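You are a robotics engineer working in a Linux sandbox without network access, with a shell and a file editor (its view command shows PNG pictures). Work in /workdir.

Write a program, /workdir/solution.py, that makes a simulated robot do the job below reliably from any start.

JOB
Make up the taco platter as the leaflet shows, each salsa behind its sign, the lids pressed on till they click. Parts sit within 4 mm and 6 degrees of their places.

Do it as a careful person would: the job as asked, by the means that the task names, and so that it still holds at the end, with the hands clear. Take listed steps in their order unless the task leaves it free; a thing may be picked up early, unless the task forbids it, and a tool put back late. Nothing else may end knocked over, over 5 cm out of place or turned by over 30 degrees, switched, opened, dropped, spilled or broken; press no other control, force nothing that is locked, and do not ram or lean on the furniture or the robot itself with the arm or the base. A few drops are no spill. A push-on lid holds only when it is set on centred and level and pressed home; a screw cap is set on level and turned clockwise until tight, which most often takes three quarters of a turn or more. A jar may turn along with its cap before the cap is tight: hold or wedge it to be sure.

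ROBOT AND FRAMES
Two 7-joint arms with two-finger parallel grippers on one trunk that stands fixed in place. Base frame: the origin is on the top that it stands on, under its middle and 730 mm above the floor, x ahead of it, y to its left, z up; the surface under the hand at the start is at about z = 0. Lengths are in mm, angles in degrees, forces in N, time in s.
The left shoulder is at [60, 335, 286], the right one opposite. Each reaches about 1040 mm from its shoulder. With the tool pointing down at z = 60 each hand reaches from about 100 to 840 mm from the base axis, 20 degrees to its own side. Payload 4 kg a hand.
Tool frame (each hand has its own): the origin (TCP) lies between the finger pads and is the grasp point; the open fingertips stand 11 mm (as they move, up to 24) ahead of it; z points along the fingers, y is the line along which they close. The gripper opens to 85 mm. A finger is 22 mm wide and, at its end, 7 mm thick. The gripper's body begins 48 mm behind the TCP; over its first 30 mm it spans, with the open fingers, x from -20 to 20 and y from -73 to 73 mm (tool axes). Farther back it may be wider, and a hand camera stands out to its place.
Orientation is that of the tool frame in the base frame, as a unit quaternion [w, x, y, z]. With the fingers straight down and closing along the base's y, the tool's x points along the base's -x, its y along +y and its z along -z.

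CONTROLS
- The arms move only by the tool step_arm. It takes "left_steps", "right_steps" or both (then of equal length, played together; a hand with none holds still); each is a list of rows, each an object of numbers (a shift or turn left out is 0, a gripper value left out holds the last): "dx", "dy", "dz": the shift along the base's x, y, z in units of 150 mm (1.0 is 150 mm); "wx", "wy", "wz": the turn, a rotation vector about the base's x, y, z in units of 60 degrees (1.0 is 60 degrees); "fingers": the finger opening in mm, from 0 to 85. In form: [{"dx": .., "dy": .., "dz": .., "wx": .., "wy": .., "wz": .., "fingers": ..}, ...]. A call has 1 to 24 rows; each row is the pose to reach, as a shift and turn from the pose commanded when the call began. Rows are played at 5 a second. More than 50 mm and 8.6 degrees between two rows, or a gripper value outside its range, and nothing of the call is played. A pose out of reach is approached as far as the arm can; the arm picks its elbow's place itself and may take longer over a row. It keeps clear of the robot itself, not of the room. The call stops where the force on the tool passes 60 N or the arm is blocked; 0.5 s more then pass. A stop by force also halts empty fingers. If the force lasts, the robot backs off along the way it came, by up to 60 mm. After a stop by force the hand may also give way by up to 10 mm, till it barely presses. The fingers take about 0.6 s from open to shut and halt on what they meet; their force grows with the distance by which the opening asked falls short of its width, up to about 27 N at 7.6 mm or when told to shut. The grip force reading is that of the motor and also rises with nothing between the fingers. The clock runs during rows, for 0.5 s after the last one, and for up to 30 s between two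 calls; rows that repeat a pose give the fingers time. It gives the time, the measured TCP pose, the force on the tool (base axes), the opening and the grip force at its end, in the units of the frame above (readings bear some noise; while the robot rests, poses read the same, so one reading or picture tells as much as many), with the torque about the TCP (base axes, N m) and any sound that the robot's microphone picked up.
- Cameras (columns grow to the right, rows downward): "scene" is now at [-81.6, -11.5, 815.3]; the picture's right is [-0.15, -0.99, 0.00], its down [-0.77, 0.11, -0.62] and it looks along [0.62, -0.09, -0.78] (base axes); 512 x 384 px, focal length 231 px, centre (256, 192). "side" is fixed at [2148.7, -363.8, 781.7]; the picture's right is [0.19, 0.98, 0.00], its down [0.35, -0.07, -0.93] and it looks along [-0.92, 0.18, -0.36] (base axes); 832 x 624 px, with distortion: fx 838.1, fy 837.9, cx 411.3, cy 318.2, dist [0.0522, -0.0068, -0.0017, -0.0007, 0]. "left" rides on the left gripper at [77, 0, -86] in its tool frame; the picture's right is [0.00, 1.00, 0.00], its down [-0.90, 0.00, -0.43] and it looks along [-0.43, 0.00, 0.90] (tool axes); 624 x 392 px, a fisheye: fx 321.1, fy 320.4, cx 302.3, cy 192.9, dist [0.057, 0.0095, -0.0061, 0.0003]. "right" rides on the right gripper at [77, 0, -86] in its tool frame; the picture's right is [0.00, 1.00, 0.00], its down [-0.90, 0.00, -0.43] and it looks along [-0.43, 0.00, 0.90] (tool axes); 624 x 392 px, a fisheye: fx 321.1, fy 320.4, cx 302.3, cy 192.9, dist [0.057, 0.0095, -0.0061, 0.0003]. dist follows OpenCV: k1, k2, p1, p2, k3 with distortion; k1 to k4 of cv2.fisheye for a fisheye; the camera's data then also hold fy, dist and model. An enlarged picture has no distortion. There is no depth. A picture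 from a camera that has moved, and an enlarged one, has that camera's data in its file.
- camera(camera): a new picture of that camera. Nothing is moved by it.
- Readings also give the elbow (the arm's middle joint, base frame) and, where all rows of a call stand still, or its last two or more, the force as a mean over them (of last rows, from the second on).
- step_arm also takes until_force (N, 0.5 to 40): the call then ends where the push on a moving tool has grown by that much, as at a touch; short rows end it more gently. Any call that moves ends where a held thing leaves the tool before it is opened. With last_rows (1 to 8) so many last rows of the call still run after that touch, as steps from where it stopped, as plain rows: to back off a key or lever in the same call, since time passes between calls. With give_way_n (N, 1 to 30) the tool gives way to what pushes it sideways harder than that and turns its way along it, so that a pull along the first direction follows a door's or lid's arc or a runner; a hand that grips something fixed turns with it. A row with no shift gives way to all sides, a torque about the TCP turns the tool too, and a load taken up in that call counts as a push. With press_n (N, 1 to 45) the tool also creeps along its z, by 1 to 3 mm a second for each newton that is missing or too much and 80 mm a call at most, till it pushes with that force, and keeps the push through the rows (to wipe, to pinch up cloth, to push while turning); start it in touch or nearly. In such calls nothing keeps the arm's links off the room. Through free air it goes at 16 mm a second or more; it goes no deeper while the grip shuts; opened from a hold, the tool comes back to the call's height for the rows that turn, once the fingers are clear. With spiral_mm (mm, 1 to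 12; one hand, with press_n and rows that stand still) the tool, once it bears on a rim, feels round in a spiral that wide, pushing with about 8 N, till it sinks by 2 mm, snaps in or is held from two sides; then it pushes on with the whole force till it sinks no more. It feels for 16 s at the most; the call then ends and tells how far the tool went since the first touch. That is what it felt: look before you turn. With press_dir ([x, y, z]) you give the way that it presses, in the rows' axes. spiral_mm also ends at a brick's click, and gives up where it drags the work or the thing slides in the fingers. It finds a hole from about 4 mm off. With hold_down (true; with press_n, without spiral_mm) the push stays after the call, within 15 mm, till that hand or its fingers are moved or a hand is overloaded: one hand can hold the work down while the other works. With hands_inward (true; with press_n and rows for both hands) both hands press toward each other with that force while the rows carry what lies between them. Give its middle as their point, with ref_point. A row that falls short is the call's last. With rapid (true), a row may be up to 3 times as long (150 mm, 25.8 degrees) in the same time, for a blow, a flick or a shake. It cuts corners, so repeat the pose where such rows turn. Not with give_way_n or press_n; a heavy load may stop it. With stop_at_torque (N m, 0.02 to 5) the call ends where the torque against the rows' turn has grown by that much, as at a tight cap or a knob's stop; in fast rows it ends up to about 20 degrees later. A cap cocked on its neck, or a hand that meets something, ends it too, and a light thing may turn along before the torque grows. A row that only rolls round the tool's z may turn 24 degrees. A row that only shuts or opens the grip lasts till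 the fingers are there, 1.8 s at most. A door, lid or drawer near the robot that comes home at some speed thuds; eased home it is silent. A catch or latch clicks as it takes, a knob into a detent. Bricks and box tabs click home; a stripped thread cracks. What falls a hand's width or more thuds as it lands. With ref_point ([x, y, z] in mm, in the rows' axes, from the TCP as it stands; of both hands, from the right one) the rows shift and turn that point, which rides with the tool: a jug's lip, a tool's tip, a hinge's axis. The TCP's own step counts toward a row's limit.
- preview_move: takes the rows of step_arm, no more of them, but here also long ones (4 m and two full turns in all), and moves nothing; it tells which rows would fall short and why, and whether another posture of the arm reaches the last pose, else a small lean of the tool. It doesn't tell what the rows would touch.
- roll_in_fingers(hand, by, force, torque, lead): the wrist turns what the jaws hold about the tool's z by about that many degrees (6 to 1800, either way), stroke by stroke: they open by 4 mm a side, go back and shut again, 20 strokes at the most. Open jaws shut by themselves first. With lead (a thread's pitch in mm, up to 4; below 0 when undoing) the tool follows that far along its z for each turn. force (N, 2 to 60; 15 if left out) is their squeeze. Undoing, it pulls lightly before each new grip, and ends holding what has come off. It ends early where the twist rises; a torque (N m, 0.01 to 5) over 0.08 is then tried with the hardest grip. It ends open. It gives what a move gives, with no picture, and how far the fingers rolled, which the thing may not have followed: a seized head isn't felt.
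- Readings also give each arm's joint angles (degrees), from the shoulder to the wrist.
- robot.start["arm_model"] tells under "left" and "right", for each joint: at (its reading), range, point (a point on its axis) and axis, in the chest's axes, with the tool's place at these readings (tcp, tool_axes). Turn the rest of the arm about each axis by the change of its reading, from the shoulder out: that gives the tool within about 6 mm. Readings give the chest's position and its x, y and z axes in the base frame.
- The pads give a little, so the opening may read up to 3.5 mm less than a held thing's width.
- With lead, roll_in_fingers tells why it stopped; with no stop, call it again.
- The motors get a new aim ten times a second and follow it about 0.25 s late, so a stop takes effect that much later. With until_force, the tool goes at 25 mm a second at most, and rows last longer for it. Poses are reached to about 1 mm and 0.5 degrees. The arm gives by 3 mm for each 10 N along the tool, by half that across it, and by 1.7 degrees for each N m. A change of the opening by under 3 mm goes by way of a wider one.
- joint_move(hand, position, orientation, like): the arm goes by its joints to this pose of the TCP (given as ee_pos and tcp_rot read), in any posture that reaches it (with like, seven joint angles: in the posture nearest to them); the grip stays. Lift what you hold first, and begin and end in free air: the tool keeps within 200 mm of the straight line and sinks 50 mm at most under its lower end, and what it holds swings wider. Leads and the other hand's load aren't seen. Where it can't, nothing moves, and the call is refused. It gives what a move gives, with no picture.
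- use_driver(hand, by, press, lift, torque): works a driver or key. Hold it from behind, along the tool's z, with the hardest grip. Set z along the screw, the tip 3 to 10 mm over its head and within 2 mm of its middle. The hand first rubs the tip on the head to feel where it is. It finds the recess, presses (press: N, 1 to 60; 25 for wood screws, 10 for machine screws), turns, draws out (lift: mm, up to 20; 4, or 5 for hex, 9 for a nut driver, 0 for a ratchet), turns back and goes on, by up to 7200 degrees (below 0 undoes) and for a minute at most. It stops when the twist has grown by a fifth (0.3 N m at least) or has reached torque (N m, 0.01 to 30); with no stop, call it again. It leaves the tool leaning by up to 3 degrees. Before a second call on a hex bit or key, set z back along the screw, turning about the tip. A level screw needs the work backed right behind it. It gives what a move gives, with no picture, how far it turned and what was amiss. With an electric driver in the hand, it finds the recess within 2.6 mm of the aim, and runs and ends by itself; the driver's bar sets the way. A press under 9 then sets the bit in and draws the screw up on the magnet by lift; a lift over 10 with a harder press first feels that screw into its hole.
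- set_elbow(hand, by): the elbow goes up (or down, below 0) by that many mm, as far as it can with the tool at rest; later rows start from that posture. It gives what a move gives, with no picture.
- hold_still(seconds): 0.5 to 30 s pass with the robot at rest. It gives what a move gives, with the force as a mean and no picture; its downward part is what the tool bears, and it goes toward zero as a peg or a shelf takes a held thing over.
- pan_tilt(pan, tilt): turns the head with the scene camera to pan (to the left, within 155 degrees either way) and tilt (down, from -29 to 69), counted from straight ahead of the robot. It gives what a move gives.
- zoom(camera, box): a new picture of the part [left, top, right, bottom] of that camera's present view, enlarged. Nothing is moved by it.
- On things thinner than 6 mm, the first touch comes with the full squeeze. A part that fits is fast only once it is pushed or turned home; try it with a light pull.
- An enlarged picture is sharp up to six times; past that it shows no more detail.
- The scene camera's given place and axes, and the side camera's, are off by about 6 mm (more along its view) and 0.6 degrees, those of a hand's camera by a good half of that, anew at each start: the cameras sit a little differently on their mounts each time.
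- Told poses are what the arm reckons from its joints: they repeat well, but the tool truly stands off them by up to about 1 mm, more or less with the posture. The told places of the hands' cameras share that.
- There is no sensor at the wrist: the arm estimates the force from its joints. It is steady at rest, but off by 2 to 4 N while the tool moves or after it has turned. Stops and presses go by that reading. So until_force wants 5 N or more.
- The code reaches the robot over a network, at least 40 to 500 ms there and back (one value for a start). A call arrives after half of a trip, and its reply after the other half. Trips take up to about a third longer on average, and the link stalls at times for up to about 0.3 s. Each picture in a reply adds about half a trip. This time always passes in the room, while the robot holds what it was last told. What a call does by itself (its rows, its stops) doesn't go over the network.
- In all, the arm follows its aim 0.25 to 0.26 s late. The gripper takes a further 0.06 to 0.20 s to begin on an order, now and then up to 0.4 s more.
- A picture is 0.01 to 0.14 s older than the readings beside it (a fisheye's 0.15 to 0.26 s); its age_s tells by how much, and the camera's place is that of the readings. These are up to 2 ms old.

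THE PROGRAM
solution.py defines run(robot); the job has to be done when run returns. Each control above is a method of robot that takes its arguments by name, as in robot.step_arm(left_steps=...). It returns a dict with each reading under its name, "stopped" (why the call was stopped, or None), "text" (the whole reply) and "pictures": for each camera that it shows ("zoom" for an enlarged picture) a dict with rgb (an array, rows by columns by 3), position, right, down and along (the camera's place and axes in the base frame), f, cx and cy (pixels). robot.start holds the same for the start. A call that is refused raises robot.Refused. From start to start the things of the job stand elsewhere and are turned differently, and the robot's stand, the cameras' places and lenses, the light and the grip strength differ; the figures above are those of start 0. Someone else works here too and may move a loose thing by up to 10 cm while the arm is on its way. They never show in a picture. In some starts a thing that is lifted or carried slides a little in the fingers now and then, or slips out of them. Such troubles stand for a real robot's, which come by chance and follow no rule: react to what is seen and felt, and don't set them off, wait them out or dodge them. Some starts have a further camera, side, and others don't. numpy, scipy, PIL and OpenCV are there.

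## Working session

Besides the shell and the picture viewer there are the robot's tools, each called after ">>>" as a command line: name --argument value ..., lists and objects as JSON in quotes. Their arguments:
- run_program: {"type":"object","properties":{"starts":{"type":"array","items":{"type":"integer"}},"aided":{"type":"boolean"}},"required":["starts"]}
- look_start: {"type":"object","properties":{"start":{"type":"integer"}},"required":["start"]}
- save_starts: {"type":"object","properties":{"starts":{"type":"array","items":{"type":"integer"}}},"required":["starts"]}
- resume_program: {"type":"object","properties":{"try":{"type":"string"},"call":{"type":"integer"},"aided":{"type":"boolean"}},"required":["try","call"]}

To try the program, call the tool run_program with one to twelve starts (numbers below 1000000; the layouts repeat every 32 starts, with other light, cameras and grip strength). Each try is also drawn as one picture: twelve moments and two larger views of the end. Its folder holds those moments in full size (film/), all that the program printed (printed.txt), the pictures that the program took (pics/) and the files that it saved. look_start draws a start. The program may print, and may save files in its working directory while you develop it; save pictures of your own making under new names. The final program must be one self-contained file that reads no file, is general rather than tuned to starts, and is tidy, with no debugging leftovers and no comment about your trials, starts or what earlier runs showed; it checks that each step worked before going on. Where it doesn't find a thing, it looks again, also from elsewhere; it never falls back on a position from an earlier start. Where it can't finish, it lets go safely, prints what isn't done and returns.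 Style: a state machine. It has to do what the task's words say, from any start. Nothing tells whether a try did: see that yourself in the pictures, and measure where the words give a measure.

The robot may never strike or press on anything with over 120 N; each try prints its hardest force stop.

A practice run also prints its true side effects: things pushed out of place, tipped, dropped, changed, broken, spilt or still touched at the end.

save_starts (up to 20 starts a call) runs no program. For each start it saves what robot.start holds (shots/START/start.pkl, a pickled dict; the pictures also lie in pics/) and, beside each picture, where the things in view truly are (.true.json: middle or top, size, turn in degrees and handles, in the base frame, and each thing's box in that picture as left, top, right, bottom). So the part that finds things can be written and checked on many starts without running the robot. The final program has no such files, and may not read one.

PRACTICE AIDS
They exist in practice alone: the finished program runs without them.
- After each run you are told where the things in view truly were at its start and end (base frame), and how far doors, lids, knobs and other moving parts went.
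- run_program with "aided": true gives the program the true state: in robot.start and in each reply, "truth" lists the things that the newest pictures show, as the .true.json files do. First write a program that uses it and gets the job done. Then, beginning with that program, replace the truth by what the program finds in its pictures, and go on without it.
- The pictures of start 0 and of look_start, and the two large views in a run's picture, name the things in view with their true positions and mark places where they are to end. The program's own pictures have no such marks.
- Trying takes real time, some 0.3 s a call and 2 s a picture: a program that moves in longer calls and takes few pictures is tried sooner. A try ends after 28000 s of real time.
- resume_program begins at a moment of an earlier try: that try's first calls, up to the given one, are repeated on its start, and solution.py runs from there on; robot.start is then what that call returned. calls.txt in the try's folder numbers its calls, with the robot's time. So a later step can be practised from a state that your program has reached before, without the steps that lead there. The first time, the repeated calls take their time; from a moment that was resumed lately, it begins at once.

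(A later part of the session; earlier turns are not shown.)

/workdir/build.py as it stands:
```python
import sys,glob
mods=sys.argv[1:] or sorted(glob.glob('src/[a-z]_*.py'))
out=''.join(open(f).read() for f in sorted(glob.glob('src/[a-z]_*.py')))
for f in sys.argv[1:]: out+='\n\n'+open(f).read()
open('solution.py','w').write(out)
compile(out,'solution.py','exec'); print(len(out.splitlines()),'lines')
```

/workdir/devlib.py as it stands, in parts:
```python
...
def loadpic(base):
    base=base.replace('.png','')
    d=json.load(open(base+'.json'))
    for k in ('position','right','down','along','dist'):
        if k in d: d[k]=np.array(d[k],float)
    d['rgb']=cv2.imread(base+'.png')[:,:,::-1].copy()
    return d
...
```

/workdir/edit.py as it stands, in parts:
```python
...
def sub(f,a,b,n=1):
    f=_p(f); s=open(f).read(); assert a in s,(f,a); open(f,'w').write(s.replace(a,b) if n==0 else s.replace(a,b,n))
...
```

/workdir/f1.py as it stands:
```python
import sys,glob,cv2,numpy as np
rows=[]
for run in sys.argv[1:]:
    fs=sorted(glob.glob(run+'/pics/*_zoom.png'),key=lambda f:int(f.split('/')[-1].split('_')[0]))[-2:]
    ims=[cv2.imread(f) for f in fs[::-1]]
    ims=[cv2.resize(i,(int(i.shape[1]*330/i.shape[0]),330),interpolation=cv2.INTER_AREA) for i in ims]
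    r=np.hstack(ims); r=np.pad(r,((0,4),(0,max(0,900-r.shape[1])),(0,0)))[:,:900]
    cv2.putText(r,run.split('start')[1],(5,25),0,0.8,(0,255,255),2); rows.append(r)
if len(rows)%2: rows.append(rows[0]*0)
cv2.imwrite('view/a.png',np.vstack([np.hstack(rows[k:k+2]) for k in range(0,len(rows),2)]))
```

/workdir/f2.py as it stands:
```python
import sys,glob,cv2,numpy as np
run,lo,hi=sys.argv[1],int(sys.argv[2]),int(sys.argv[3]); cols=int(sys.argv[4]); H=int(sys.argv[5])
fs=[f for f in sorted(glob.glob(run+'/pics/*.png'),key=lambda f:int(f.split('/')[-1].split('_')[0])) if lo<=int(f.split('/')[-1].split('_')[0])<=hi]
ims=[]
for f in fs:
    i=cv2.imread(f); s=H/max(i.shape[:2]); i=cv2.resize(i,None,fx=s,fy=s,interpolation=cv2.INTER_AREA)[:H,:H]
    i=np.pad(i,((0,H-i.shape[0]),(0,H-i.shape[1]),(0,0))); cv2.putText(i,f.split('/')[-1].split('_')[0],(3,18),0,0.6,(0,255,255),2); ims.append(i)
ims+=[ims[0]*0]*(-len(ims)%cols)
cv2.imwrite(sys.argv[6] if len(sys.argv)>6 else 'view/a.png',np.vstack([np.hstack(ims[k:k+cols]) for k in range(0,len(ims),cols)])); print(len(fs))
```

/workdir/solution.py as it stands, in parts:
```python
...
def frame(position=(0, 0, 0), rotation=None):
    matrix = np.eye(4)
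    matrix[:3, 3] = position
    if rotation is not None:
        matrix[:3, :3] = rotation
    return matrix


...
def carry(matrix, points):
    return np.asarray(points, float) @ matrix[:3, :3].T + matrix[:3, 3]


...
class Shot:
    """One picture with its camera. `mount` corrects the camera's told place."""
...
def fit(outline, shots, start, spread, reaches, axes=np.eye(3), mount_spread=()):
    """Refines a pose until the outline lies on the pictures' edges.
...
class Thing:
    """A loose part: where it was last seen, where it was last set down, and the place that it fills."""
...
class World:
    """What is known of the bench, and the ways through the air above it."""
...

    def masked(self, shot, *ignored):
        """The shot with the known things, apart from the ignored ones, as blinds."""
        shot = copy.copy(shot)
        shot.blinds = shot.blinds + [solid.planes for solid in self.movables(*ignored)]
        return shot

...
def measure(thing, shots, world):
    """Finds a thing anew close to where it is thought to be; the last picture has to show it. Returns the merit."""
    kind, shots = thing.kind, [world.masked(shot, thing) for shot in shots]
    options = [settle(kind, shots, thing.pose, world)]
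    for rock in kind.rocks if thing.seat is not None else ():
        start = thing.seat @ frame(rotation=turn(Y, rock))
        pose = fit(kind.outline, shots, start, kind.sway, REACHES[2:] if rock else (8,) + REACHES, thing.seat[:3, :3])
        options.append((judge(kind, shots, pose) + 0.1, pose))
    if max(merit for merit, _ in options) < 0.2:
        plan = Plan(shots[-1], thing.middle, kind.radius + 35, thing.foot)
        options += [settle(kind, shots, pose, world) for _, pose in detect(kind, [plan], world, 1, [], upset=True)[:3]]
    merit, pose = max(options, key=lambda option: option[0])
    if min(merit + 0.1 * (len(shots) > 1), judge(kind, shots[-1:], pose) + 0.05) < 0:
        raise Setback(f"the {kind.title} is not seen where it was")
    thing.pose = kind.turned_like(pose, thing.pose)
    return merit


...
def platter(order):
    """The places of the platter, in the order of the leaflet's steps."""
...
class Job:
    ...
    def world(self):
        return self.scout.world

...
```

```bash
cd /workdir; cat edit.py; cat devworld.py | head -60; cat devlib.py | head -60; sed -n 1,70p src/b_vision.py; grep -n "def platter" -A32 src/*.py; grep -n "class Place" -A22 src/*.py
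```

```text
import os
def _p(f): return f if os.path.exists(f) else 'src/'+f+'.py'
def sub(f,a,b,n=1):
    f=_p(f); s=open(f).read(); assert a in s,(f,a); open(f,'w').write(s.replace(a,b) if n==0 else s.replace(a,b,n))
def between(f,a,b,new):
    f=_p(f); s=open(f).read(); i=s.index(a); j=s.index(b,i) if b else len(s); open(f,'w').write(s[:i]+new+s[j:])
# builds a World from truth (dev only)
def things_from_truth(T):
    out=[]
    for t in T:
        n=t['name']; w=n.split()
        k={'rack':RACK,'rail':RAIL,'taco':TACO,'half':LIME}.get(w[-1]) or (CUPS if w[-1]=='cup' else SIGNS if w[-1]=='sign' else {}).get(w[0])
        if k is None: continue
        yaw=t['yaw']+(-90 if k in (RACK,RAIL) or k.name=='sign' else 90 if k is TACO else 0)
        if k.name=='sign': yaw=wrapped(yaw,180)
        R=turn(Z,yaw)@turn(X,t['tilt']) if t['tilt']>60 else turn(X,t['tilt']*(k is LIME or k is TACO))@turn(Z,yaw)
        out.append(Thing(k,frame(np.array(t['centre'])-R@k.middle,R)))
    return out
import numpy as np, cv2, json, glob, pickle
def loadpic(base):
    base=base.replace('.png','')
    d=json.load(open(base+'.json'))
    for k in ('position','right','down','along','dist'):
        if k in d: d[k]=np.array(d[k],float)
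    d['rgb']=cv2.imread(base+'.png')[:,:,::-1].copy()
    return d
def proj(p,X):
    X=np.atleast_2d(X)-p['position']
    c=np.stack([X@p['right'],X@p['down'],X@p['along']],-1)
    x,y=c[...,0]/c[...,2],c[...,1]/c[...,2]
    if p.get('model')=='fisheye':
        r=np.hypot(c[...,0],c[...,1])+1e-9; t=np.arctan2(r,c[...,2]); k=p['dist']
        td=t*(1+k[0]*t**2+k[1]*t**4+k[2]*t**6+k[3]*t**8); x,y=c[...,0]/r*td,c[...,1]/r*td
    elif p.get('model')=='radial':
        k=p['dist']; r2=x*x+y*y; s=1+k[0]*r2+k[1]*r2**2+k[4]*r2**3
        x,y=x*s+2*k[2]*x*y+k[3]*(r2+2*x*x),y*s+k[2]*(r2+2*y*y)+2*k[3]*x*y
    return np.stack([p['f']*x+p['cx'],p.get('fy',p['f'])*y+p['cy']],-1)
def ortho(p,x0,x1,y0,y1,z,s=1.0):
    ys=np.arange(y0,y1,1/s); xs=np.arange(x0,x1,1/s)
    X,Y=np.meshgrid(xs,ys,indexing='ij')
    uv=proj(p,np.stack([X,Y,np.full_like(X,z)],-1)).astype(np.float32)
    return cv2.remap(p['rgb'],uv[...,0],uv[...,1],cv2.INTER_LINEAR)
def truth(i):
    T={}
    for f in glob.glob(f'shots/{i}/pics/*.true.json'):
        for t in json.load(open(f))['things']: T[(t['name'],tuple(t['centre']))]=t
    return list(T.values())


# ---------------------------------------------------------------- pictures and edge models

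class Shot:
    """One picture with its camera. `mount` corrects the camera's told place."""

    def __init__(self, picture, mount=None, gains=1.0):
        self.rgb = np.asarray(picture["rgb"], np.float32) * np.float32(gains)
        self.ceiling = 240 * np.float32(gains)
        axes = np.column_stack([picture["right"], picture["down"], picture["along"]])
        self.told = frame(picture["position"], Rotation.from_matrix(axes).as_matrix())
        self.mount = np.eye(4) if mount is None else mount
        self.focal = np.array([picture["f"], picture.get("fy", picture["f"])], float)
        self.centre = np.array([picture["cx"], picture["cy"]], float) - 0.5
        self.fisheye = np.array(picture["dist"], float) if picture.get("model") == "fisheye" else None
        self.size = np.array(self.rgb.shape[1::-1])
        self.blinds = []
        self._blurred = {}

    @property
    def camera(self):
        return self.told @ self.mount

    def pixels(self, local):
        """Pixels of points given in the camera's own frame."""
        if self.fisheye is None:
            flat = local[..., :2] / np.maximum(local[..., 2:], 1.0)
        else:
            radius = np.hypot(local[..., 0], local[..., 1]) + 1e-9
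            theta = np.arctan2(radius, local[..., 2])
            theta = theta * np.polyval(np.r_[self.fisheye[::-1], 1.0], np.minimum(theta, 1.3) ** 2)
            flat = local[..., :2] * (theta / radius)[..., None]
        return flat * self.focal + self.centre

    def project(self, points):
        return self.pixels(carry(inverse(self.camera), points))

    def rays(self, pixels):
        flat = (np.asarray(pixels, float) - self.centre) / self.focal
        if self.fisheye is not None:
            bent = np.linalg.norm(flat, axis=-1, keepdims=True) + 1e-9
            theta = bent
            for _ in range(6):
                theta = bent / np.polyval(np.r_[self.fisheye[::-1], 1.0], theta ** 2)
            flat = flat * np.tan(theta) / bent
        local = np.concatenate([flat, np.ones_like(flat[..., :1])], -1)
        return unit(local) @ self.camera[:3, :3].T

    def on_level(self, pixels, height):
        rays, eye = self.rays(pixels), self.camera[:3, 3]
        return eye + rays * ((height - eye[2]) / np.minimum(rays[..., 2:], -1e-3))

    def burnt(self, rgb):
        """Which of the picture's colours have a channel at the camera's limit."""
        return np.any(rgb >= self.ceiling, axis=-1)

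    def holds(self, pixels, margin=3):
        return np.all((pixels >= margin) & (pixels <= self.size - 1 - margin), axis=-1)

    def sample(self, pixels, blur=0.0):
        blur = 0.0 if blur < 0.5 else 2.0 ** (round(2 * np.log2(blur)) / 2)
        if blur not in self._blurred:
            self._blurred[blur] = cv2.GaussianBlur(self.rgb, (0, 0), blur) if blur else self.rgb
        grid = np.asarray(pixels, np.float32).reshape(len(pixels), -1, 2)
        colours = cv2.remap(self._blurred[blur], grid, None, cv2.INTER_LINEAR, borderMode=cv2.BORDER_REPLICATE)
        return colours.reshape(pixels.shape[:-1] + (3,))


def hidden_by(planes, eye, points, slack=0.3):
src/g_grips.py:203:def platter(order):
src/g_grips.py-204-    """The places of the platter, in the order of the leaflet's steps."""
src/g_grips.py-205-    rack = Place("rack", RACK, frame((*RACK_AT, 0)), PIN_HEIGHT)
src/g_grips.py-206-    rail = Place("rail", RAIL, frame((*RAIL_AT, 0)), PIN_HEIGHT)
src/g_grips.py-207-    tacos = [Place(f"taco {k + 1}", TACO, frame((0, y, 3)), 28.0, rack) for k, y in enumerate(VALLEYS[::-1])]
src/g_grips.py-208-    limes = [Place(f"lime {k + 1}", LIME, frame((x, y, 0)), 7.0) for k, (x, y) in enumerate(RINGS[::-1])]
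src/g_grips.py-209-    cups = [Place(f"{colour} cup", CUPS[colour], frame((0, y, 0)), 14.0, rail) for colour, y in zip(order, STATIONS)]
src/g_grips.py-210-    lids = [Place(f"lid of the {cup.name}", LID, frame((0, 0, LID_SEAT)), 9.0, cup) for cup in cups]
src/g_grips.py-211-    signs = [Place(f"{colour} sign", SIGNS[colour], frame((SLOT_X, y, 0)), SLOT_HEIGHT) for colour, y in zip(order, STATIONS)]
src/g_grips.py-212-    return [rack, rail] + tacos + limes + cups + lids + signs
src/g_grips.py:8:class Place:
src/g_grips.py-9-    """Where a thing is to rest: an offset from a landmark, which is another place or the board.
src/g_grips.py-10-
src/g_grips.py-11-    `lip` is how far above its seat the thing first meets what guides it in.
src/g_grips.py-12-    """
src/g_grips.py-13-
src/g_grips.py-14-    def __init__(self, name, kind, offset, lip, landmark=None):
src/g_grips.py-15-        self.name, self.kind, self.offset, self.lip, self.landmark = name, kind, offset, lip, landmark
src/g_grips.py-16-        self.thing = None
src/g_grips.py-17-
src/g_grips.py-18-    def pose(self, world):
src/g_grips.py-19-        return (world.board if self.landmark is None else self.landmark.thing.pose) @ self.offset
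src/g_grips.py-20-
src/g_grips.py-21-
src/g_grips.py-22-def stopover(world, kind, pose):
src/g_grips.py-23-    return Place("stopover", kind, inverse(world.board) @ pose, SLOT_HEIGHT)
src/g_grips.py-24-
src/g_grips.py-25-
src/g_grips.py-26-class Grip:
src/g_grips.py-27-    """One way to take a thing and set it down: `hold` is the tool's pose in the thing's frame.
src/g_grips.py-28-
src/g_grips.py-29-    The spins turn that frame about its own axis; the gaps are the fingers' room on either side.
src/g_grips.py-30-    """
```

```bash
cd /workdir; cat > ed10.py <<'EOF'
from edit import *
sub('e_world','''    merit, pose = max(options, key=lambda option: option[0])
    if min(merit + 0.1''','''    options = [option for option in options if not world.spoken_for(thing, option[1])]
    merit, pose = max(options, key=lambda option: option[0], default=(-1.0, thing.pose))
    if min(merit + 0.1''')
sub('e_world','''    def masked(self, shot, *ignored):''','''    def spoken_for(self, thing, pose):
        """Whether a pose found for a thing is that of a like one which already fills a place."""
        middle = carry(pose, thing.kind.middle)
        return any(other is not thing and other.place and other.kind is thing.kind and np.linalg.norm(other.middle - middle) < 15
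                   for other in self.things)

    def masked(self, shot, *ignored):''')
EOF
python ed10.py; python build.py; diff solution.py final_046.py
cat > t215.py <<'EOF'
import sys,importlib
from devlib import loadpic
for name in ('final_046','solution'):
    S=importlib.import_module(name); np=S.np
    shot=S.Shot(loadpic('runs/046_start215/pics/409_zoom')); shot.blinds=[]
    w=S.World(S.frame((666,-124,S.BOARD_TOP)))
    w.board=S.fit(S.BOARD,[shot],w.board,(8,8,0.1,0.02,0.02,2),(8,6,5,4,3,2,2,1.2,1,0.8))
    pl=S.platter(['red','green','orange','white'])
    for p in pl[:14]:
        t=S.Thing(p.kind,p.pose(w)); t.seat=t.pose; p.thing,t.place=t,p; w.things.append(t)
    t=S.Thing(S.LID,pl[14].pose(w)); t.seat=t.pose
    print(name,pl[14].name,t.middle.round(),w.things[-1].middle.round())
    try: print('  merit',S.measure(t,[shot],w),t.middle.round())
    except S.Setback as e: print('  setback',e)
EOF
python t215.py
```

```text
2426 lines
1305,1310d1304
<     def spoken_for(self, thing, pose):
<         """Whether a pose found for a thing is that of a like one which already fills a place."""
<         middle = carry(pose, thing.kind.middle)
<         return any(other is not thing and other.place and other.kind is thing.kind and np.linalg.norm(other.middle - middle) < 15
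<                    for other in self.things)
< 
1477,1478c1471
<     options = [option for option in options if not world.spoken_for(thing, option[1])]
<     merit, pose = max(options, key=lambda option: option[0], default=(-1.0, thing.pose))
---
>     merit, pose = max(options, key=lambda option: option[0])
final_046 lid of the white cup [718. -18.  67.] [719. -92.  67.]
  merit 0.3305593402541895 [720. -91.  71.]
solution lid of the white cup [718. -18.  67.] [719. -92.  67.]
  setback the lid is not seen where it was
```

```bash
cd /workdir; cp solution.py final_047.py; rm -rf src_047; cp -r src src_047
```

```text
(no output)
```

>>> run_program --starts '[195,200,206,211]'

```text
start 195: the program ran to its end; ended at 934 s after 529 calls; force stops 0; side effects: none; picture: runs/047_start195/film.png
truly, at the start (base frame, mm): serving board middle [715.0, -75.0, 28.0], turned 90.0 degrees; steel taco rack middle [447.0, -408.0, 26.0], turned 139.0 degrees; black salsa rail middle [530.0, -75.0, 19.0], turned 90.0 degrees; beef taco middle [740.0, -524.0, 38.0], turned -72.0 degrees; beef taco middle [755.0, -395.0, 38.0], turned 90.0 degrees; beef taco middle [755.0, -315.0, 38.0], turned 90.0 degrees; lime half middle [613.0, -518.0, 24.0], turned 151.0 degrees; lime half middle [654.0, -372.0, 24.0], turned -100.0 degrees; red salsa cup middle [827.0, 338.0, 33.0], turned -146.0 degrees; red salsa sign middle [700.0, 340.0, 34.0], turned 90.0 degrees; green salsa cup middle [827.0, 149.0, 33.0], turned -60.0 degrees; green salsa sign middle [550.0, 340.0, 34.0], turned 90.0 degrees; orange salsa cup middle [781.0, 426.0, 21.0], turned -91.0 degrees; orange salsa sign middle [775.0, 340.0, 34.0], turned 90.0 degrees; white salsa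 cup middle [735.0, 248.0, 33.0], turned 160.0 degrees; white salsa sign middle [625.0, 340.0, 34.0], turned 90.0 degrees
truly, at the end (base frame, mm): serving board middle [715.0, -75.0, 28.0], turned 90.0 degrees; steel taco rack middle [666.0, -117.0, 44.0], turned 90.0 degrees; black salsa rail middle [768.0, -74.0, 35.0], turned 90.0 degrees; beef taco middle [666.0, -184.0, 57.0], turned -90.0 degrees; beef taco middle [667.0, -117.0, 57.0], turned 90.0 degrees; beef taco middle [667.0, -50.0, 57.0], turned 90.0 degrees; lime half middle [635.0, 53.0, 40.0], turned -164.0 degrees; lime half middle [697.0, 53.0, 40.0], turned -71.0 degrees; red salsa cup middle [768.0, -186.0, 49.0], turned -176.0 degrees; red salsa sign middle [815.0, -185.0, 50.0], turned 90.0 degrees; green salsa cup middle [768.0, -110.0, 49.0], turned -75.0 degrees; green salsa sign middle [808.0, -112.0, 50.0], turned 90.0 degrees; orange salsa cup middle [769.0, -37.0, 49.0], turned 179.0 degrees; orange salsa sign middle [815.0, -38.0, 50.0], turned 90.0 degrees; white salsa cup middle [768.0, 37.0, 49.0], turned 130.0 degrees; white salsa sign middle [814.0, 36.0, 50.0], turned 90.0 degrees
The taco is off its place and is set anew.
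Setback in TAKE: the lid is not between the fingers.
Setback in TAKE: the green sign is not in the grip.
The platter is made up.

start 200: the program ran to its end; ended at 734 s after 473 calls; force stops 0; side effects: none; picture: runs/047_start200/film.png
truly, at the start (base frame, mm): serving board middle [565.0, -25.0, 28.0], turned 90.0 degrees; steel taco rack middle [356.0, -441.0, 28.0], turned -66.0 degrees; black salsa rail middle [380.0, -25.0, 19.0], turned 90.0 degrees; beef taco middle [605.0, -425.0, 38.0], turned 90.0 degrees; beef taco middle [605.0, -345.0, 38.0], turned 90.0 degrees; beef taco middle [605.0, -265.0, 38.0], turned 90.0 degrees; lime half middle [487.0, -361.0, 24.0], turned 7.0 degrees; lime half middle [598.0, -517.0, 12.0], turned 160.0 degrees; red salsa cup middle [508.0, 483.0, 21.0], turned -126.0 degrees; red salsa sign middle [550.0, 390.0, 34.0], turned 90.0 degrees; green salsa cup middle [682.0, 389.0, 33.0], turned 88.0 degrees; green salsa sign middle [400.0, 390.0, 34.0], turned 90.0 degrees; orange salsa cup middle [361.0, 467.0, 21.0], turned 106.0 degrees; orange salsa sign middle [625.0, 390.0, 34.0], turned 90.0 degrees; white salsa cup middle [622.0, 203.0, 33.0], turned 13.0 degrees; white salsa sign middle [475.0, 390.0, 34.0], turned 90.0 degrees
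truly, at the end (base frame, mm): serving board middle [565.0, -25.0, 28.0], turned 90.0 degrees; steel taco rack middle [517.0, -67.0, 44.0], turned -90.0 degrees; black salsa rail middle [618.0, -24.0, 35.0], turned 90.0 degrees; beef taco middle [517.0, -133.0, 57.0], turned 90.0 degrees; beef taco middle [516.0, -66.0, 57.0], turned 90.0 degrees; beef taco middle [517.0, 0.0, 57.0], turned 90.0 degrees; lime half middle [546.0, 102.0, 40.0], turned 52.0 degrees; lime half middle [485.0, 103.0, 40.0], turned 130.0 degrees; red salsa cup middle [619.0, -136.0, 49.0], turned 99.0 degrees; red salsa sign middle [665.0, -136.0, 50.0], turned 90.0 degrees; green salsa cup middle [618.0, -62.0, 49.0], turned 58.0 degrees; green salsa sign middle [664.0, -62.0, 50.0], turned -90.0 degrees; orange salsa cup middle [618.0, 13.0, 49.0], turned 121.0 degrees; orange salsa sign middle [665.0, 12.0, 50.0], turned 90.0 degrees; white salsa cup middle [617.0, 87.0, 49.0], turned -2.0 degrees; white salsa sign middle [665.0, 86.0, 50.0], turned 90.0 degrees
The white sign is off its place and is set anew.
The platter is made up.

start 206: the program ran to its end; ended at 934 s after 601 calls; force stops 0; side effects: none; picture: runs/047_start206/film.png
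truly, at the start (base frame, mm): serving board middle [665.0, -125.0, 28.0], turned 90.0 degrees; steel taco rack middle [454.0, -549.0, 28.0], turned 116.0 degrees; black salsa rail middle [480.0, -125.0, 19.0], turned 90.0 degrees; beef taco middle [705.0, -525.0, 38.0], turned 90.0 degrees; beef taco middle [705.0, -445.0, 38.0], turned 90.0 degrees; beef taco middle [705.0, -365.0, 38.0], turned 90.0 degrees; lime half middle [612.0, -599.0, 16.0], turned -3.0 degrees; lime half middle [599.0, -521.0, 24.0], turned -10.0 degrees; red salsa cup middle [540.0, 381.0, 21.0], turned -175.0 degrees; red salsa sign middle [650.0, 290.0, 34.0], turned 90.0 degrees; green salsa cup middle [708.0, 390.0, 21.0], turned 172.0 degrees; green salsa sign middle [500.0, 290.0, 34.0], turned 90.0 degrees; orange salsa cup middle [779.0, 283.0, 33.0], turned 102.0 degrees; orange salsa sign middle [725.0, 290.0, 34.0], turned 90.0 degrees; white salsa cup middle [702.0, 195.0, 33.0], turned -90.0 degrees; white salsa sign middle [575.0, 290.0, 34.0], turned 90.0 degrees
truly, at the end (base frame, mm): serving board middle [665.0, -125.0, 28.0], turned 90.0 degrees; steel taco rack middle [617.0, -166.0, 44.0], turned 90.0 degrees; black salsa rail middle [718.0, -125.0, 35.0], turned 90.0 degrees; beef taco middle [617.0, -233.0, 57.0], turned 90.0 degrees; beef taco middle [617.0, -167.0, 57.0], turned 90.0 degrees; beef taco middle [617.0, -100.0, 57.0], turned 90.0 degrees; lime half middle [585.0, 3.0, 40.0], turned 61.0 degrees; lime half middle [647.0, 3.0, 40.0], turned 35.0 degrees; red salsa cup middle [717.0, -236.0, 49.0], turned 95.0 degrees; red salsa sign middle [765.0, -236.0, 50.0], turned 90.0 degrees; green salsa cup middle [718.0, -162.0, 49.0], turned 68.0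 degrees; green salsa sign middle [765.0, -162.0, 50.0], turned -90.0 degrees; orange salsa cup middle [717.0, -87.0, 49.0], turned 72.0 degrees; orange salsa sign middle [765.0, -88.0, 50.0], turned 90.0 degrees; white salsa cup middle [717.0, -14.0, 49.0], turned -106.0 degrees; white salsa sign middle [764.0, -14.0, 50.0], turned 91.0 degrees
The green sign is off its place and is set anew.
The green sign is off its place and is set anew.
The green sign is off its place and is set anew.
The orange sign is off its place and is set anew.
The orange sign is off its place and is set anew.
The orange sign is off its place and is set anew.
The platter is made up.

start 211: the program ran to its end; ended at 880 s after 461 calls; force stops 0; side effects: none; picture: runs/047_start211/film.png
truly, at the start (base frame, mm): serving board middle [615.0, -75.0, 28.0], turned 90.0 degrees; steel taco rack middle [405.0, -490.0, 28.0], turned 5.0 degrees; black salsa rail middle [430.0, -75.0, 19.0], turned 90.0 degrees; beef taco middle [655.0, -475.0, 38.0], turned 90.0 degrees; beef taco middle [655.0, -395.0, 38.0], turned 90.0 degrees; beef taco middle [655.0, -315.0, 38.0], turned 90.0 degrees; lime half middle [522.0, -355.0, 24.0], turned -168.0 degrees; lime half middle [621.0, -551.0, 16.0], turned -101.0 degrees; red salsa cup middle [588.0, 440.0, 21.0], turned 29.0 degrees; red salsa sign middle [600.0, 340.0, 34.0], turned 90.0 degrees; green salsa cup middle [690.0, 160.0, 33.0], turned 90.0 degrees; green salsa sign middle [450.0, 340.0, 34.0], turned 90.0 degrees; orange salsa cup middle [396.0, 378.0, 33.0], turned -130.0 degrees; orange salsa sign middle [675.0, 340.0, 34.0], turned 90.0 degrees; white salsa cup middle [705.0, 419.0, 21.0], turned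 -78.0 degrees; white salsa sign middle [525.0, 340.0, 34.0], turned 90.0 degrees
truly, at the end (base frame, mm): serving board middle [615.0, -75.0, 28.0], turned 90.0 degrees; steel taco rack middle [567.0, -117.0, 44.0], turned 90.0 degrees; black salsa rail middle [667.0, -75.0, 35.0], turned 90.0 degrees; beef taco middle [567.0, -184.0, 57.0], turned 90.0 degrees; beef taco middle [567.0, -117.0, 57.0], turned 90.0 degrees; beef taco middle [566.0, -51.0, 57.0], turned 90.0 degrees; lime half middle [597.0, 53.0, 40.0], turned -131.0 degrees; lime half middle [535.0, 53.0, 40.0], turned 125.0 degrees; red salsa cup middle [667.0, -186.0, 49.0], turned -91.0 degrees; red salsa sign middle [715.0, -186.0, 50.0], turned 90.0 degrees; green salsa cup middle [668.0, -114.0, 49.0], turned 75.0 degrees; green salsa sign middle [714.0, -112.0, 50.0], turned -90.0 degrees; orange salsa cup middle [667.0, -38.0, 49.0], turned 125.0 degrees; orange salsa sign middle [715.0, -38.0, 50.0], turned 90.0 degrees; white salsa cup middle [667.0, 36.0, 49.0], turned -49.0 degrees; white salsa sign middle [715.0, 36.0, 50.0], turned 90.0 degrees
Setback in TAKE: the rack is not in the grip.
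The platter is made up.
```

```bash
cd /workdir; python f1.py runs/047_*; ls runs/047_start195/pics | grep png | tail -32 | tr '\n' ' '; cp view/a.png view/b.png; L=$(ls runs/047_start195/pics | grep png | tail -28 | head -1 | cut -d_ -f1); python f2.py runs/047_start195 $((10#$L)) 999 7 270; grep -n -i "sign" src/c_parts.py
```

```text
469_zoom.png 471_zoom.png 477_zoom.png 480_zoom.png 483_zoom.png 486_zoom.png 492_zoom.png 494_zoom.png 497_zoom.png 500_zoom.png 503_zoom.png 507_zoom.png 510_zoom.png 513_zoom.png 517_zoom.png 520_zoom.png 522_zoom.png 528_zoom.png 532_zoom.png 535_zoom.png 538_zoom.png 543_zoom.png 545_zoom.png 550_zoom.png 552_zoom.png 555_zoom.png 561_zoom.png 565_zoom.png 567_zoom.png 572_zoom.png 575_zoom.png 578_zoom.png 28
32:    """The origin is the middle of the board's top; x runs toward the sign slots."""
268:class Sign(Kind):
269:    name, width, grip_at, floor = "sign", 50.0, ((0, 0, 35),), 21.0
296:        """Both faces bear the word in their upper half, which tells a flat sign's top from its foot."""
345:SIGNS = {colour: Sign(colour) for colour in SALSAS}
354:    *(Fallen(sign, frame((-22, 0, 1.5), turn(Y, 90)),
355:             width=50.0, grip_at=((-18, 0, 3), (0, 0, 3), (20, 0, 3)), floor=0.3, most_lean=20.0) for sign in SIGNS.values())]
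```

View /workdir/view/b.png

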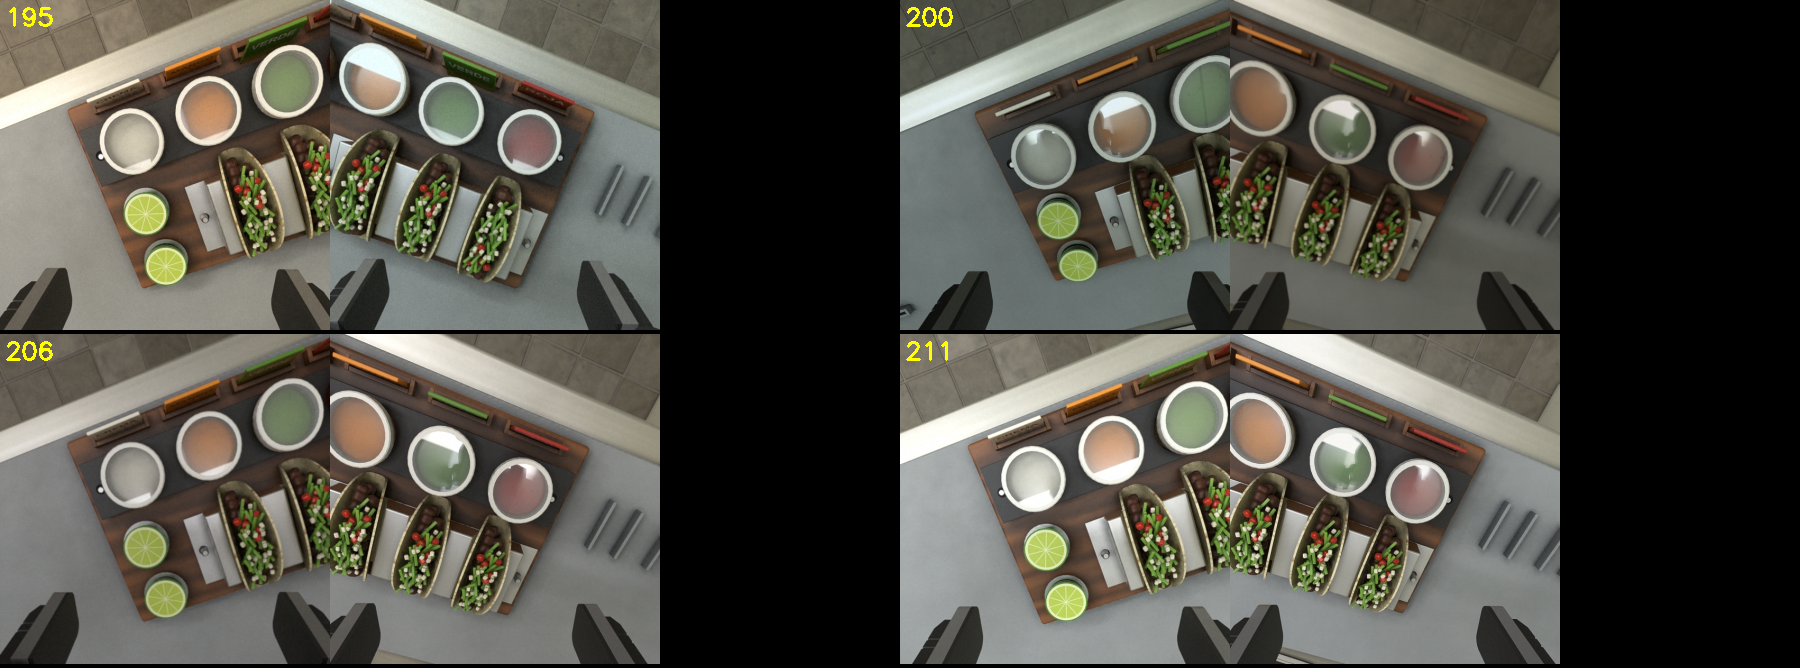

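View /workdir/view/a.png

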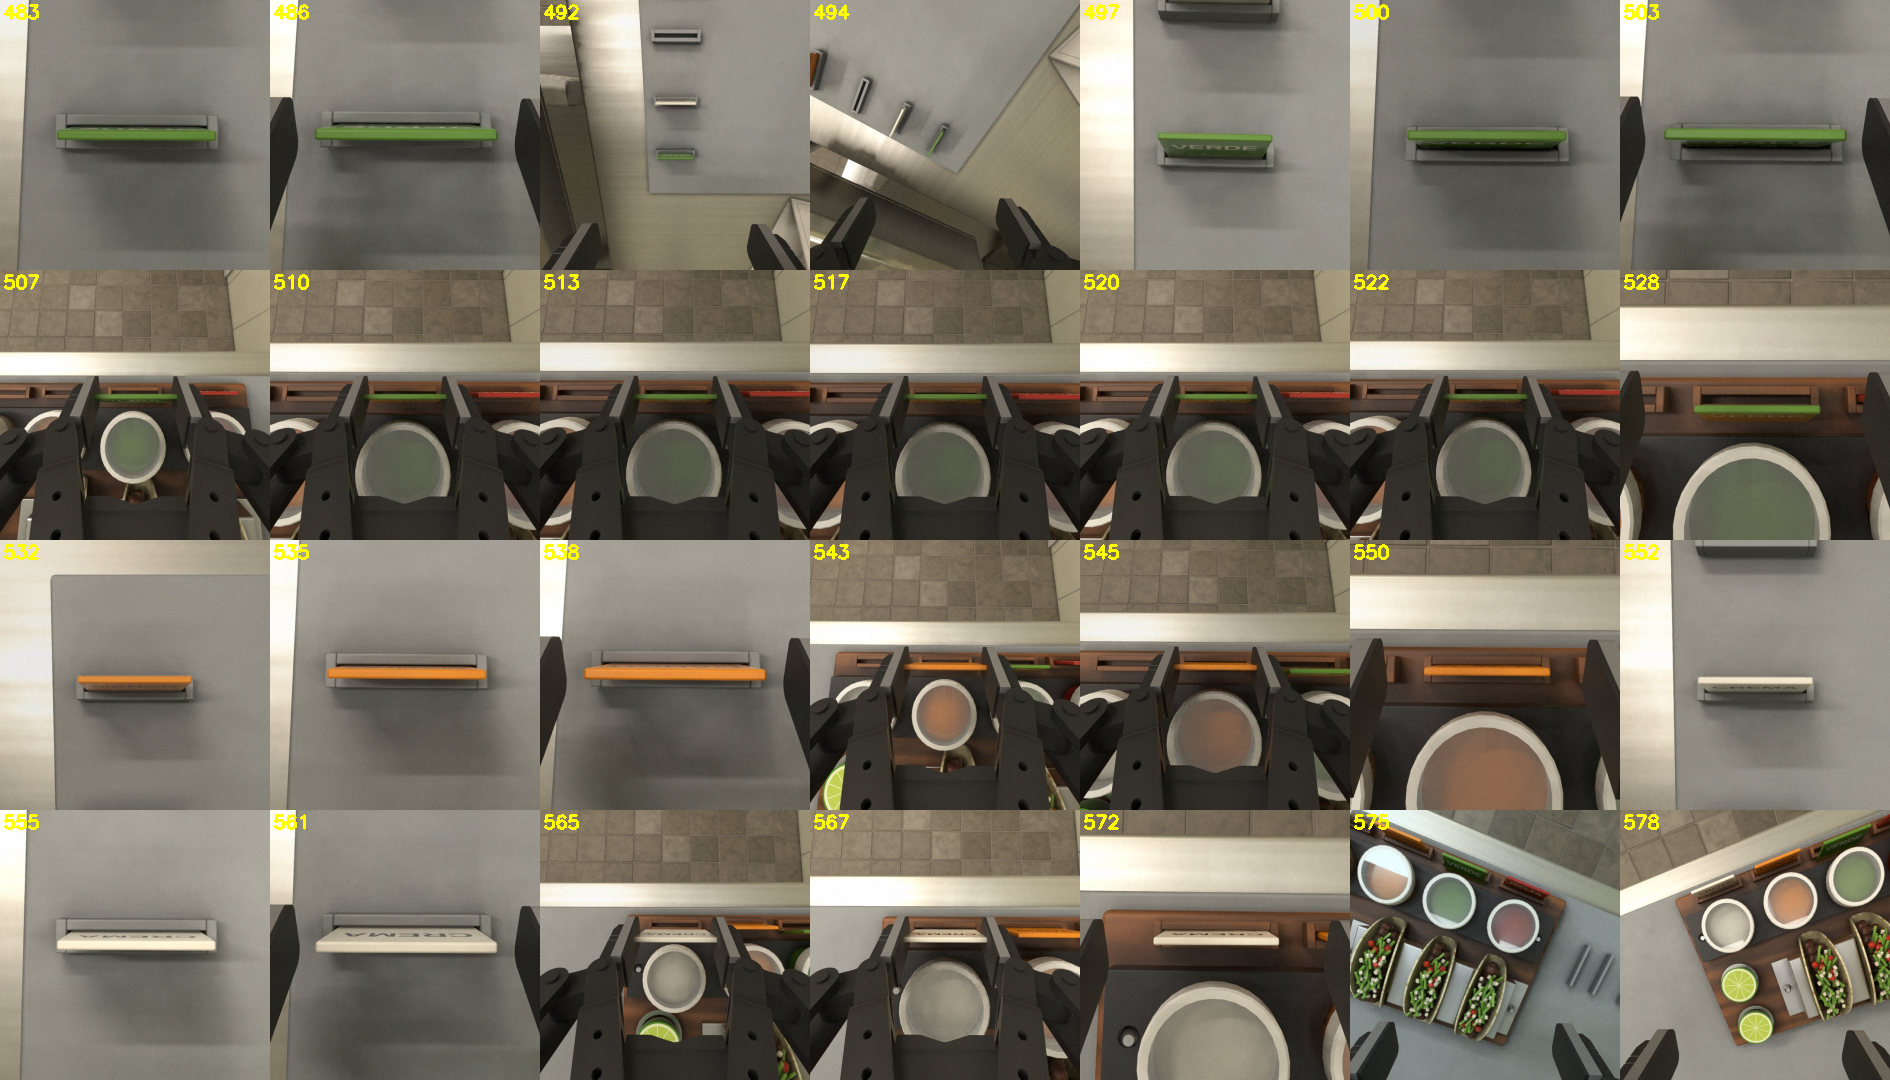

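```bash
cd /workdir; sed -n 28,60p src/c_parts.py; sed -n 266,345p src/c_parts.py; grep -n "def fit" -A50 src/b_vision.py; grep -n "def edge_support" -A25 src/b_vision.py; grep -n "def look" -A25 src/d_arm.py; python - <<'EOF'
import cv2,numpy as np
ims=[cv2.imread(f'runs/047_start195/pics/{k}_zoom.png') for k in (510,522,528,575)]
print([i.shape for i in ims])
ims=[cv2.resize(i,(900,int(900*i.shape[0]/i.shape[1])))[:620] for i in ims]
ims=[np.pad(i,((0,620-i.shape[0]),(0,0),(0,0))) for i in ims]
cv2.imwrite('view/a.png',np.vstack([np.hstack(ims[:2]),np.hstack(ims[2:])]))
EOF
```

```text
    return np.vstack([spokes(12) * radius, spokes(6) * radius / 2]) + height * Z


def board_outline():
    """The origin is the middle of the board's top; x runs toward the sign slots."""
    shape = Outline()
    steel, wood = (-0.5, 0, 1), (1, 0, -1)
    for x, y in RINGS:
        shape.circle((x, y, 7), 25.0, 36, tint=steel)
        shape.circle((x, y, 7), 20.2, 36, inward=(1, 0), tint=steel)
    for (x, y), half in ((RACK_AT, RACK_PINS), (RAIL_AT, RAIL_PINS)):
        for side in (-1, 1):
            shape.circle((x, y + side * half, PIN_HEIGHT), 2.46, 20, tint=Z)
    for side in (-1, 1):
        shape.line((side * 109.6, -165, -2.2), (side * 109.6, 165, -2.2), 30, 0.2 * Z - side * X, inward=-side * X, tint=wood)
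        shape.line((-105, side * 169.6, -2.2), (105, side * 169.6, -2.2), 24, 0.2 * Z - side * Y, inward=-side * Y, tint=wood)
        for y in STATIONS:
            x = SLOT_X + side * 2.27
            shape.line((x, y - 25, SLOT_HEIGHT), (x, y + 25, SLOT_HEIGHT), 12, inward=side * X, tint=X)
            x = SLOT_X + side * 6.13
            shape.line((x, y - 25, SLOT_HEIGHT), (x, y + 25, SLOT_HEIGHT), 8, side * X, inward=-side * X, tint=X)
            end = y + side * 26.3
            shape.line((SLOT_X - 1.8, end, SLOT_HEIGHT), (SLOT_X + 1.8, end, SLOT_HEIGHT), 4, inward=side * Y, tint=X)
    for y in STATIONS:
        shape.solid(box_corners((SLOT_X - 6, SLOT_X + 6), (y - 30, y + 30), (0, SLOT_HEIGHT - 0.5)))
    return shape


def leaflet_outline():
    """The origin is the middle of the card's lower edge; x is the way that it faces, z runs up it."""
    shape = Outline()
    for side in (-1, 1):
        shape.line((0, side * 210, 5), (0, side * 210, 290), 24, X, inward=-side * Y, tint=BRIGHT)


class Sign(Kind):
    name, width, grip_at, floor = "sign", 50.0, ((0, 0, 35),), 21.0
    most_lean, sway = 42.0, (0.4, 1.5, 0.3, 0.3, 5, 0.8)
    rocks, gropes = (0.0, -8.0, 8.0), (0.0, 1.3, -1.3, 2.6, -2.6)
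    tips_about, rests, upsets = Y, (0, 90), (25, 50, 72)

    def __init__(self, colour):
        self.colour = colour
        super().__init__()

    def build(self, shape):
        """The foot counts only when seen face on, as when lying flat; a holder or a slot hides it."""
        tint = TINTS[self.colour]
        shaded_tint, shaded_colour = (0.0, "pale") if self.colour == "white" else (tint, self.colour)
        for side in (-1, 1):
            x, face, flat = side * 1.5, side * X, unit(side * X - 1.2 * Z)
            shape.line((x, -25, 44), (x, 25, 44), 20, Z, face, inward=-face - 0.5 * Z, tint=tint)
            shape.line((x, -25, 0), (x, 25, 0), 20, flat, inward=Z, tint=tint, faint=55)
            for end in (-1, 1):
                shape.line((x, end * 25, 16), (x, end * 25, 44), 10, face, end * Y, inward=-end * Y, tint=shaded_tint)
                shape.line((x, end * 25, 0), (x, end * 25, 16), 6, flat, inward=-end * Y, tint=tint, faint=55)
            shape.patch([(x, y, z) for y in (-18, 0, 18) for z in (5, 22)], flat, self.colour)
            shape.line((-1.5, side * 25, 44), (1.5, side * 25, 44), 4, inward=-side * Y, tint=shaded_tint)
        for z, colour in ((39, shaded_colour), (43.7, self.colour)):
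            shape.patch([(0, y, z) for y in range(-22, 23, 6)], 0 * Z, colour)
        return [box_corners((-1.5, 1.5), (-25, 25), (0, 44))]

    def righted(self, pose, shot):
        """Both faces bear the word in their upper half, which tells a flat sign's top from its foot."""
        if abs(pose[2, 2]) > 0.8:
            return pose
        band = np.array([(0, y, z) for y in np.arange(-19, 19, 0.7) for z in (26, 28, 30, 32)])
        options = [pose, pose @ frame((0, 0, 44), turn(X, 180))]
        return max(options, key=lambda option: shot.sample(shot.project(carry(option, band))).std(axis=0).sum())

    def gripped(self, opening):
        """The silhouette with the foot; the pads cover a sliver of the upper sides."""
        shape, tint = Outline(), 0.0 if self.colour == "white" else TINTS[self.colour]
        for side in (-1, 1):
            x, face = side * 1.5, side * X
            shape.line((x, -23, 44), (x, 23, 44), 16, Z, face - 0.03 * Z, inward=-face - 0.5 * Z, tint=tint, rule=ONE)
            shape.line((x, -24, 0), (x, 24, 0), 16, face + 0.05 * Z, inward=Z - 0.5 * face, tint=tint)
            shape.line((-1.5, side * 24.6, 44), (1.5, side * 24.6, 44), 3, inward=-side * Y, tint=TINTS[self.colour])
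            for end in (-1, 1):
                for half, low, high in ((25, 0, 18), (24.6, 26, 44)):
                    shape.line((x, end * half, low), (x, end * half, high), 8, face, inward=-end * Y, tint=TINTS[self.colour])
        return shape


class Fallen(Kind):
    """A thing that has tipped over, as it is gripped from above to be handed over. `own` is its proper frame in this one."""
    period = 360.0

    def __init__(self, proper, own, **grip):
        self.proper, self.own = proper, own
        for name in ("name", "colour", "soft", "squeeze", "least_support", "tips_about"):
            setattr(self, name, getattr(proper, name))
        vars(self).update(grip)
        super().__init__()

    def build(self, shape):
        hulls = self.proper.build(shape)
        shape.move(self.own)
        return [carry(self.own, hull) for hull in hulls]

    def righted(self, pose, shot):
        return self.like(self.proper.righted(pose @ self.own, shot))

    def like(self, pose):
        """The pose of this kind that matches a pose of the proper kind."""
        spins = np.arange(0, 360, 2 if self.proper.round else self.proper.period)
        return max((pose @ spin(degrees) @ inverse(self.own) for degrees in spins), key=lambda option: option[2, 2])


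BOARD, LEAFLET = board_outline(), leaflet_outline()
RACK, RAIL, TACO, LIME, LID = Rack(), Rail(), Taco(), Lime(), Lid()
CUPS = {colour: Cup(colour) for colour in SALSAS}
SIGNS = {colour: Sign(colour) for colour in SALSAS}
232:def fit(outline, shots, start, spread, reaches, axes=np.eye(3), mount_spread=()):
233-    """Refines a pose until the outline lies on the pictures' edges.
234-
235-    `spread` is how far it may stray from `start`: three shifts and three turns along `axes`. With a
236-    `mount_spread` the camera mount that the shots share is refined as well. The arm stands a little
237-    off its reading in each posture, so all shots but the last may see the thing slightly shifted.
238-    """
239-    sigma = np.array([*spread, *mount_spread] + [ARM_PLAY] * 2 * (len(shots) - 1), float)
240-    first_mount, first_play = shots[0].mount.copy(), 6 + len(mount_spread)
241-
242-    def poses_of(values):
243-        pose = frame(start[:3, 3] + axes @ values[:3], turn(axes @ values[3:6], 1.0) @ start[:3, :3])
244-        return [shifted(pose, (x, y, 0)) for x, y in values[first_play:].reshape(-1, 2)] + [pose]
245-
246-    def mount_of(values):
247-        return first_mount @ nudge(values[6:12])
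248-
249-    def gaps(values, matches):
250-        parts = []
251-        for shot, pose, (index, found, normal, _) in zip(shots, poses_of(values), matches):
252-            camera = shot.told @ mount_of(values) if mount_spread else shot.camera
253-            parts.append(np.sum((shot.pixels(carry(inverse(camera) @ pose, outline.point[index])) - found) * normal, 1))
254-        return np.concatenate(parts)
255-
256-    values = np.zeros(len(sigma))
257-    for reach in reaches:
258-        matches = [find_edges(shot, outline, pose, reach) for shot, pose in zip(shots, poses_of(values))]
259-        contrast = np.concatenate([match[3] for match in matches])
260-        if len(contrast) < 8:
261-            break
262-        gap = gaps(values, matches)
263-        slopes = np.column_stack([(gaps(values + 0.02 * unit_step, matches) - gap) / 0.02
264-                                  for unit_step in np.eye(len(sigma))])
265-        cut = max(0.3, 0.4 * reach)
266-        change = np.zeros(len(sigma))
267-        for round_ in range(7):
268-            wide = cut * (2.0 if round_ < 2 else 1.0)
269-            weight = contrast ** 2 / (contrast ** 2 + 64) / (1 + ((gap + slopes @ change) / wide) ** 2) ** 2
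270-            weight /= (2 * cut) ** 2
271-            change = -np.linalg.solve(slopes.T @ (slopes * weight[:, None]) + np.diag(sigma ** -2),
272-                                      slopes.T @ (weight * gap) + values / sigma ** 2)
273-        values = values + change
274-        if mount_spread:
275-            shots[0].mount[:] = mount_of(values)
276-    return poses_of(values)[-1]
277-
278-
279-def edge_support(outline, shots, pose):
280-    """The share of the visible edge points that lie on an edge in the pictures, and their number.
281-
282-    Edges of each direction weigh about the same, so that one long line does not make a match.
279:def edge_support(outline, shots, pose):
280-    """The share of the visible edge points that lie on an edge in the pictures, and their number.
281-
282-    Edges of each direction weigh about the same, so that one long line does not make a match.
283-    Overexposed faces bleed over their edges, which are therefore allowed more play.
284-    """
285-    hits, weights = [], []
286-    poses = [fit(outline, [shot], pose, (ARM_PLAY, ARM_PLAY, 0.01, 0.01, 0.01, 0.01), (3, 2, 1.2)) for shot in shots[:-1]] + [pose]
287-    for shot, pose in zip(shots, poses):
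288-        matches = find_edges(shot, outline, pose, 1.5)
289-        sure = outline.distinct(carry(inverse(pose), shot.camera[:3, 3]), matches[0])
290-        index, found, normal, contrast = (part[sure] for part in matches)
291-        gap = np.abs(np.sum((shot.project(carry(pose, outline.point[index])) - found) * normal, 1))
292-        tolerance = np.maximum(0.6, 1.1 * np.linalg.norm(normal, axis=1))
293-        if len(index):
294-            beside = found[:, None] + unit(normal)[:, None] * np.array([[-3.0], [3.0]])
295-            tolerance *= 1 + 0.7 * shot.burnt(shot.sample(beside)).any(axis=1)
296-        hits.extend(np.exp(-(gap / tolerance) ** 4) * contrast ** 2 / (contrast ** 2 + 36))
297-        weights.extend(1 / (8 + ((unit(normal) @ unit(normal).T) ** 8).sum(1)))
298-    return (float(np.average(hits, weights=weights)) if hits else 0.0), len(hits)
299-
300-
301-# Each colour as boxes of hue (degrees), saturation and value, with the mat's grey at 0.5.
302-COLOURS = {
303-    "red": [((-25, 13), (0.25, 1), (0.1, 3)), ((-25, 10), (0.14, 1), (0.7, 3))],
304-    "orange": [((17, 42), (0.6, 1), (0.3, 3)), ((22, 38), (0.38, 1), (0.62, 3)), ((15, 34), (0.2, 1), (0.8, 3))],
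256:    def look(self, points=None):
257-        """A picture: enlarged to hold the points, or the camera's whole view."""
258-        if points is None:
259-            picture = self.rig.call("camera", camera=self.side)["pictures"][self.side]
260-        else:
261-            pixels = self.lens.pixels(carry(inverse(self.tool @ self.camera_in_tool @ self.mount), points))
262-            low = np.clip(pixels.min(0) - 3, 0, self.lens.size - 40)
263-            high = np.clip(pixels.max(0) + 3, low + 40, self.lens.size)
264-            picture = self.rig.call("zoom", camera=self.side, box=[int(v) for v in np.r_[low, high]])["pictures"]["zoom"]
265-        shot = Shot(picture, self.mount, self.gains)
266-        shot.tool = frame(self.tool[:3, 3], shot.told[:3, :3] @ self.camera_in_tool[:3, :3].T)
267-        shot.told = shot.tool @ self.camera_in_tool
268-        shot.blinds = [hull_planes(carry(shot.tool, hull)) for hull in gripper_hulls(self.opening + 3.4, 1.2)]
269-        return shot
[(624, 624, 3), (624, 624, 3), (624, 624, 3), (624, 624, 3)]
```

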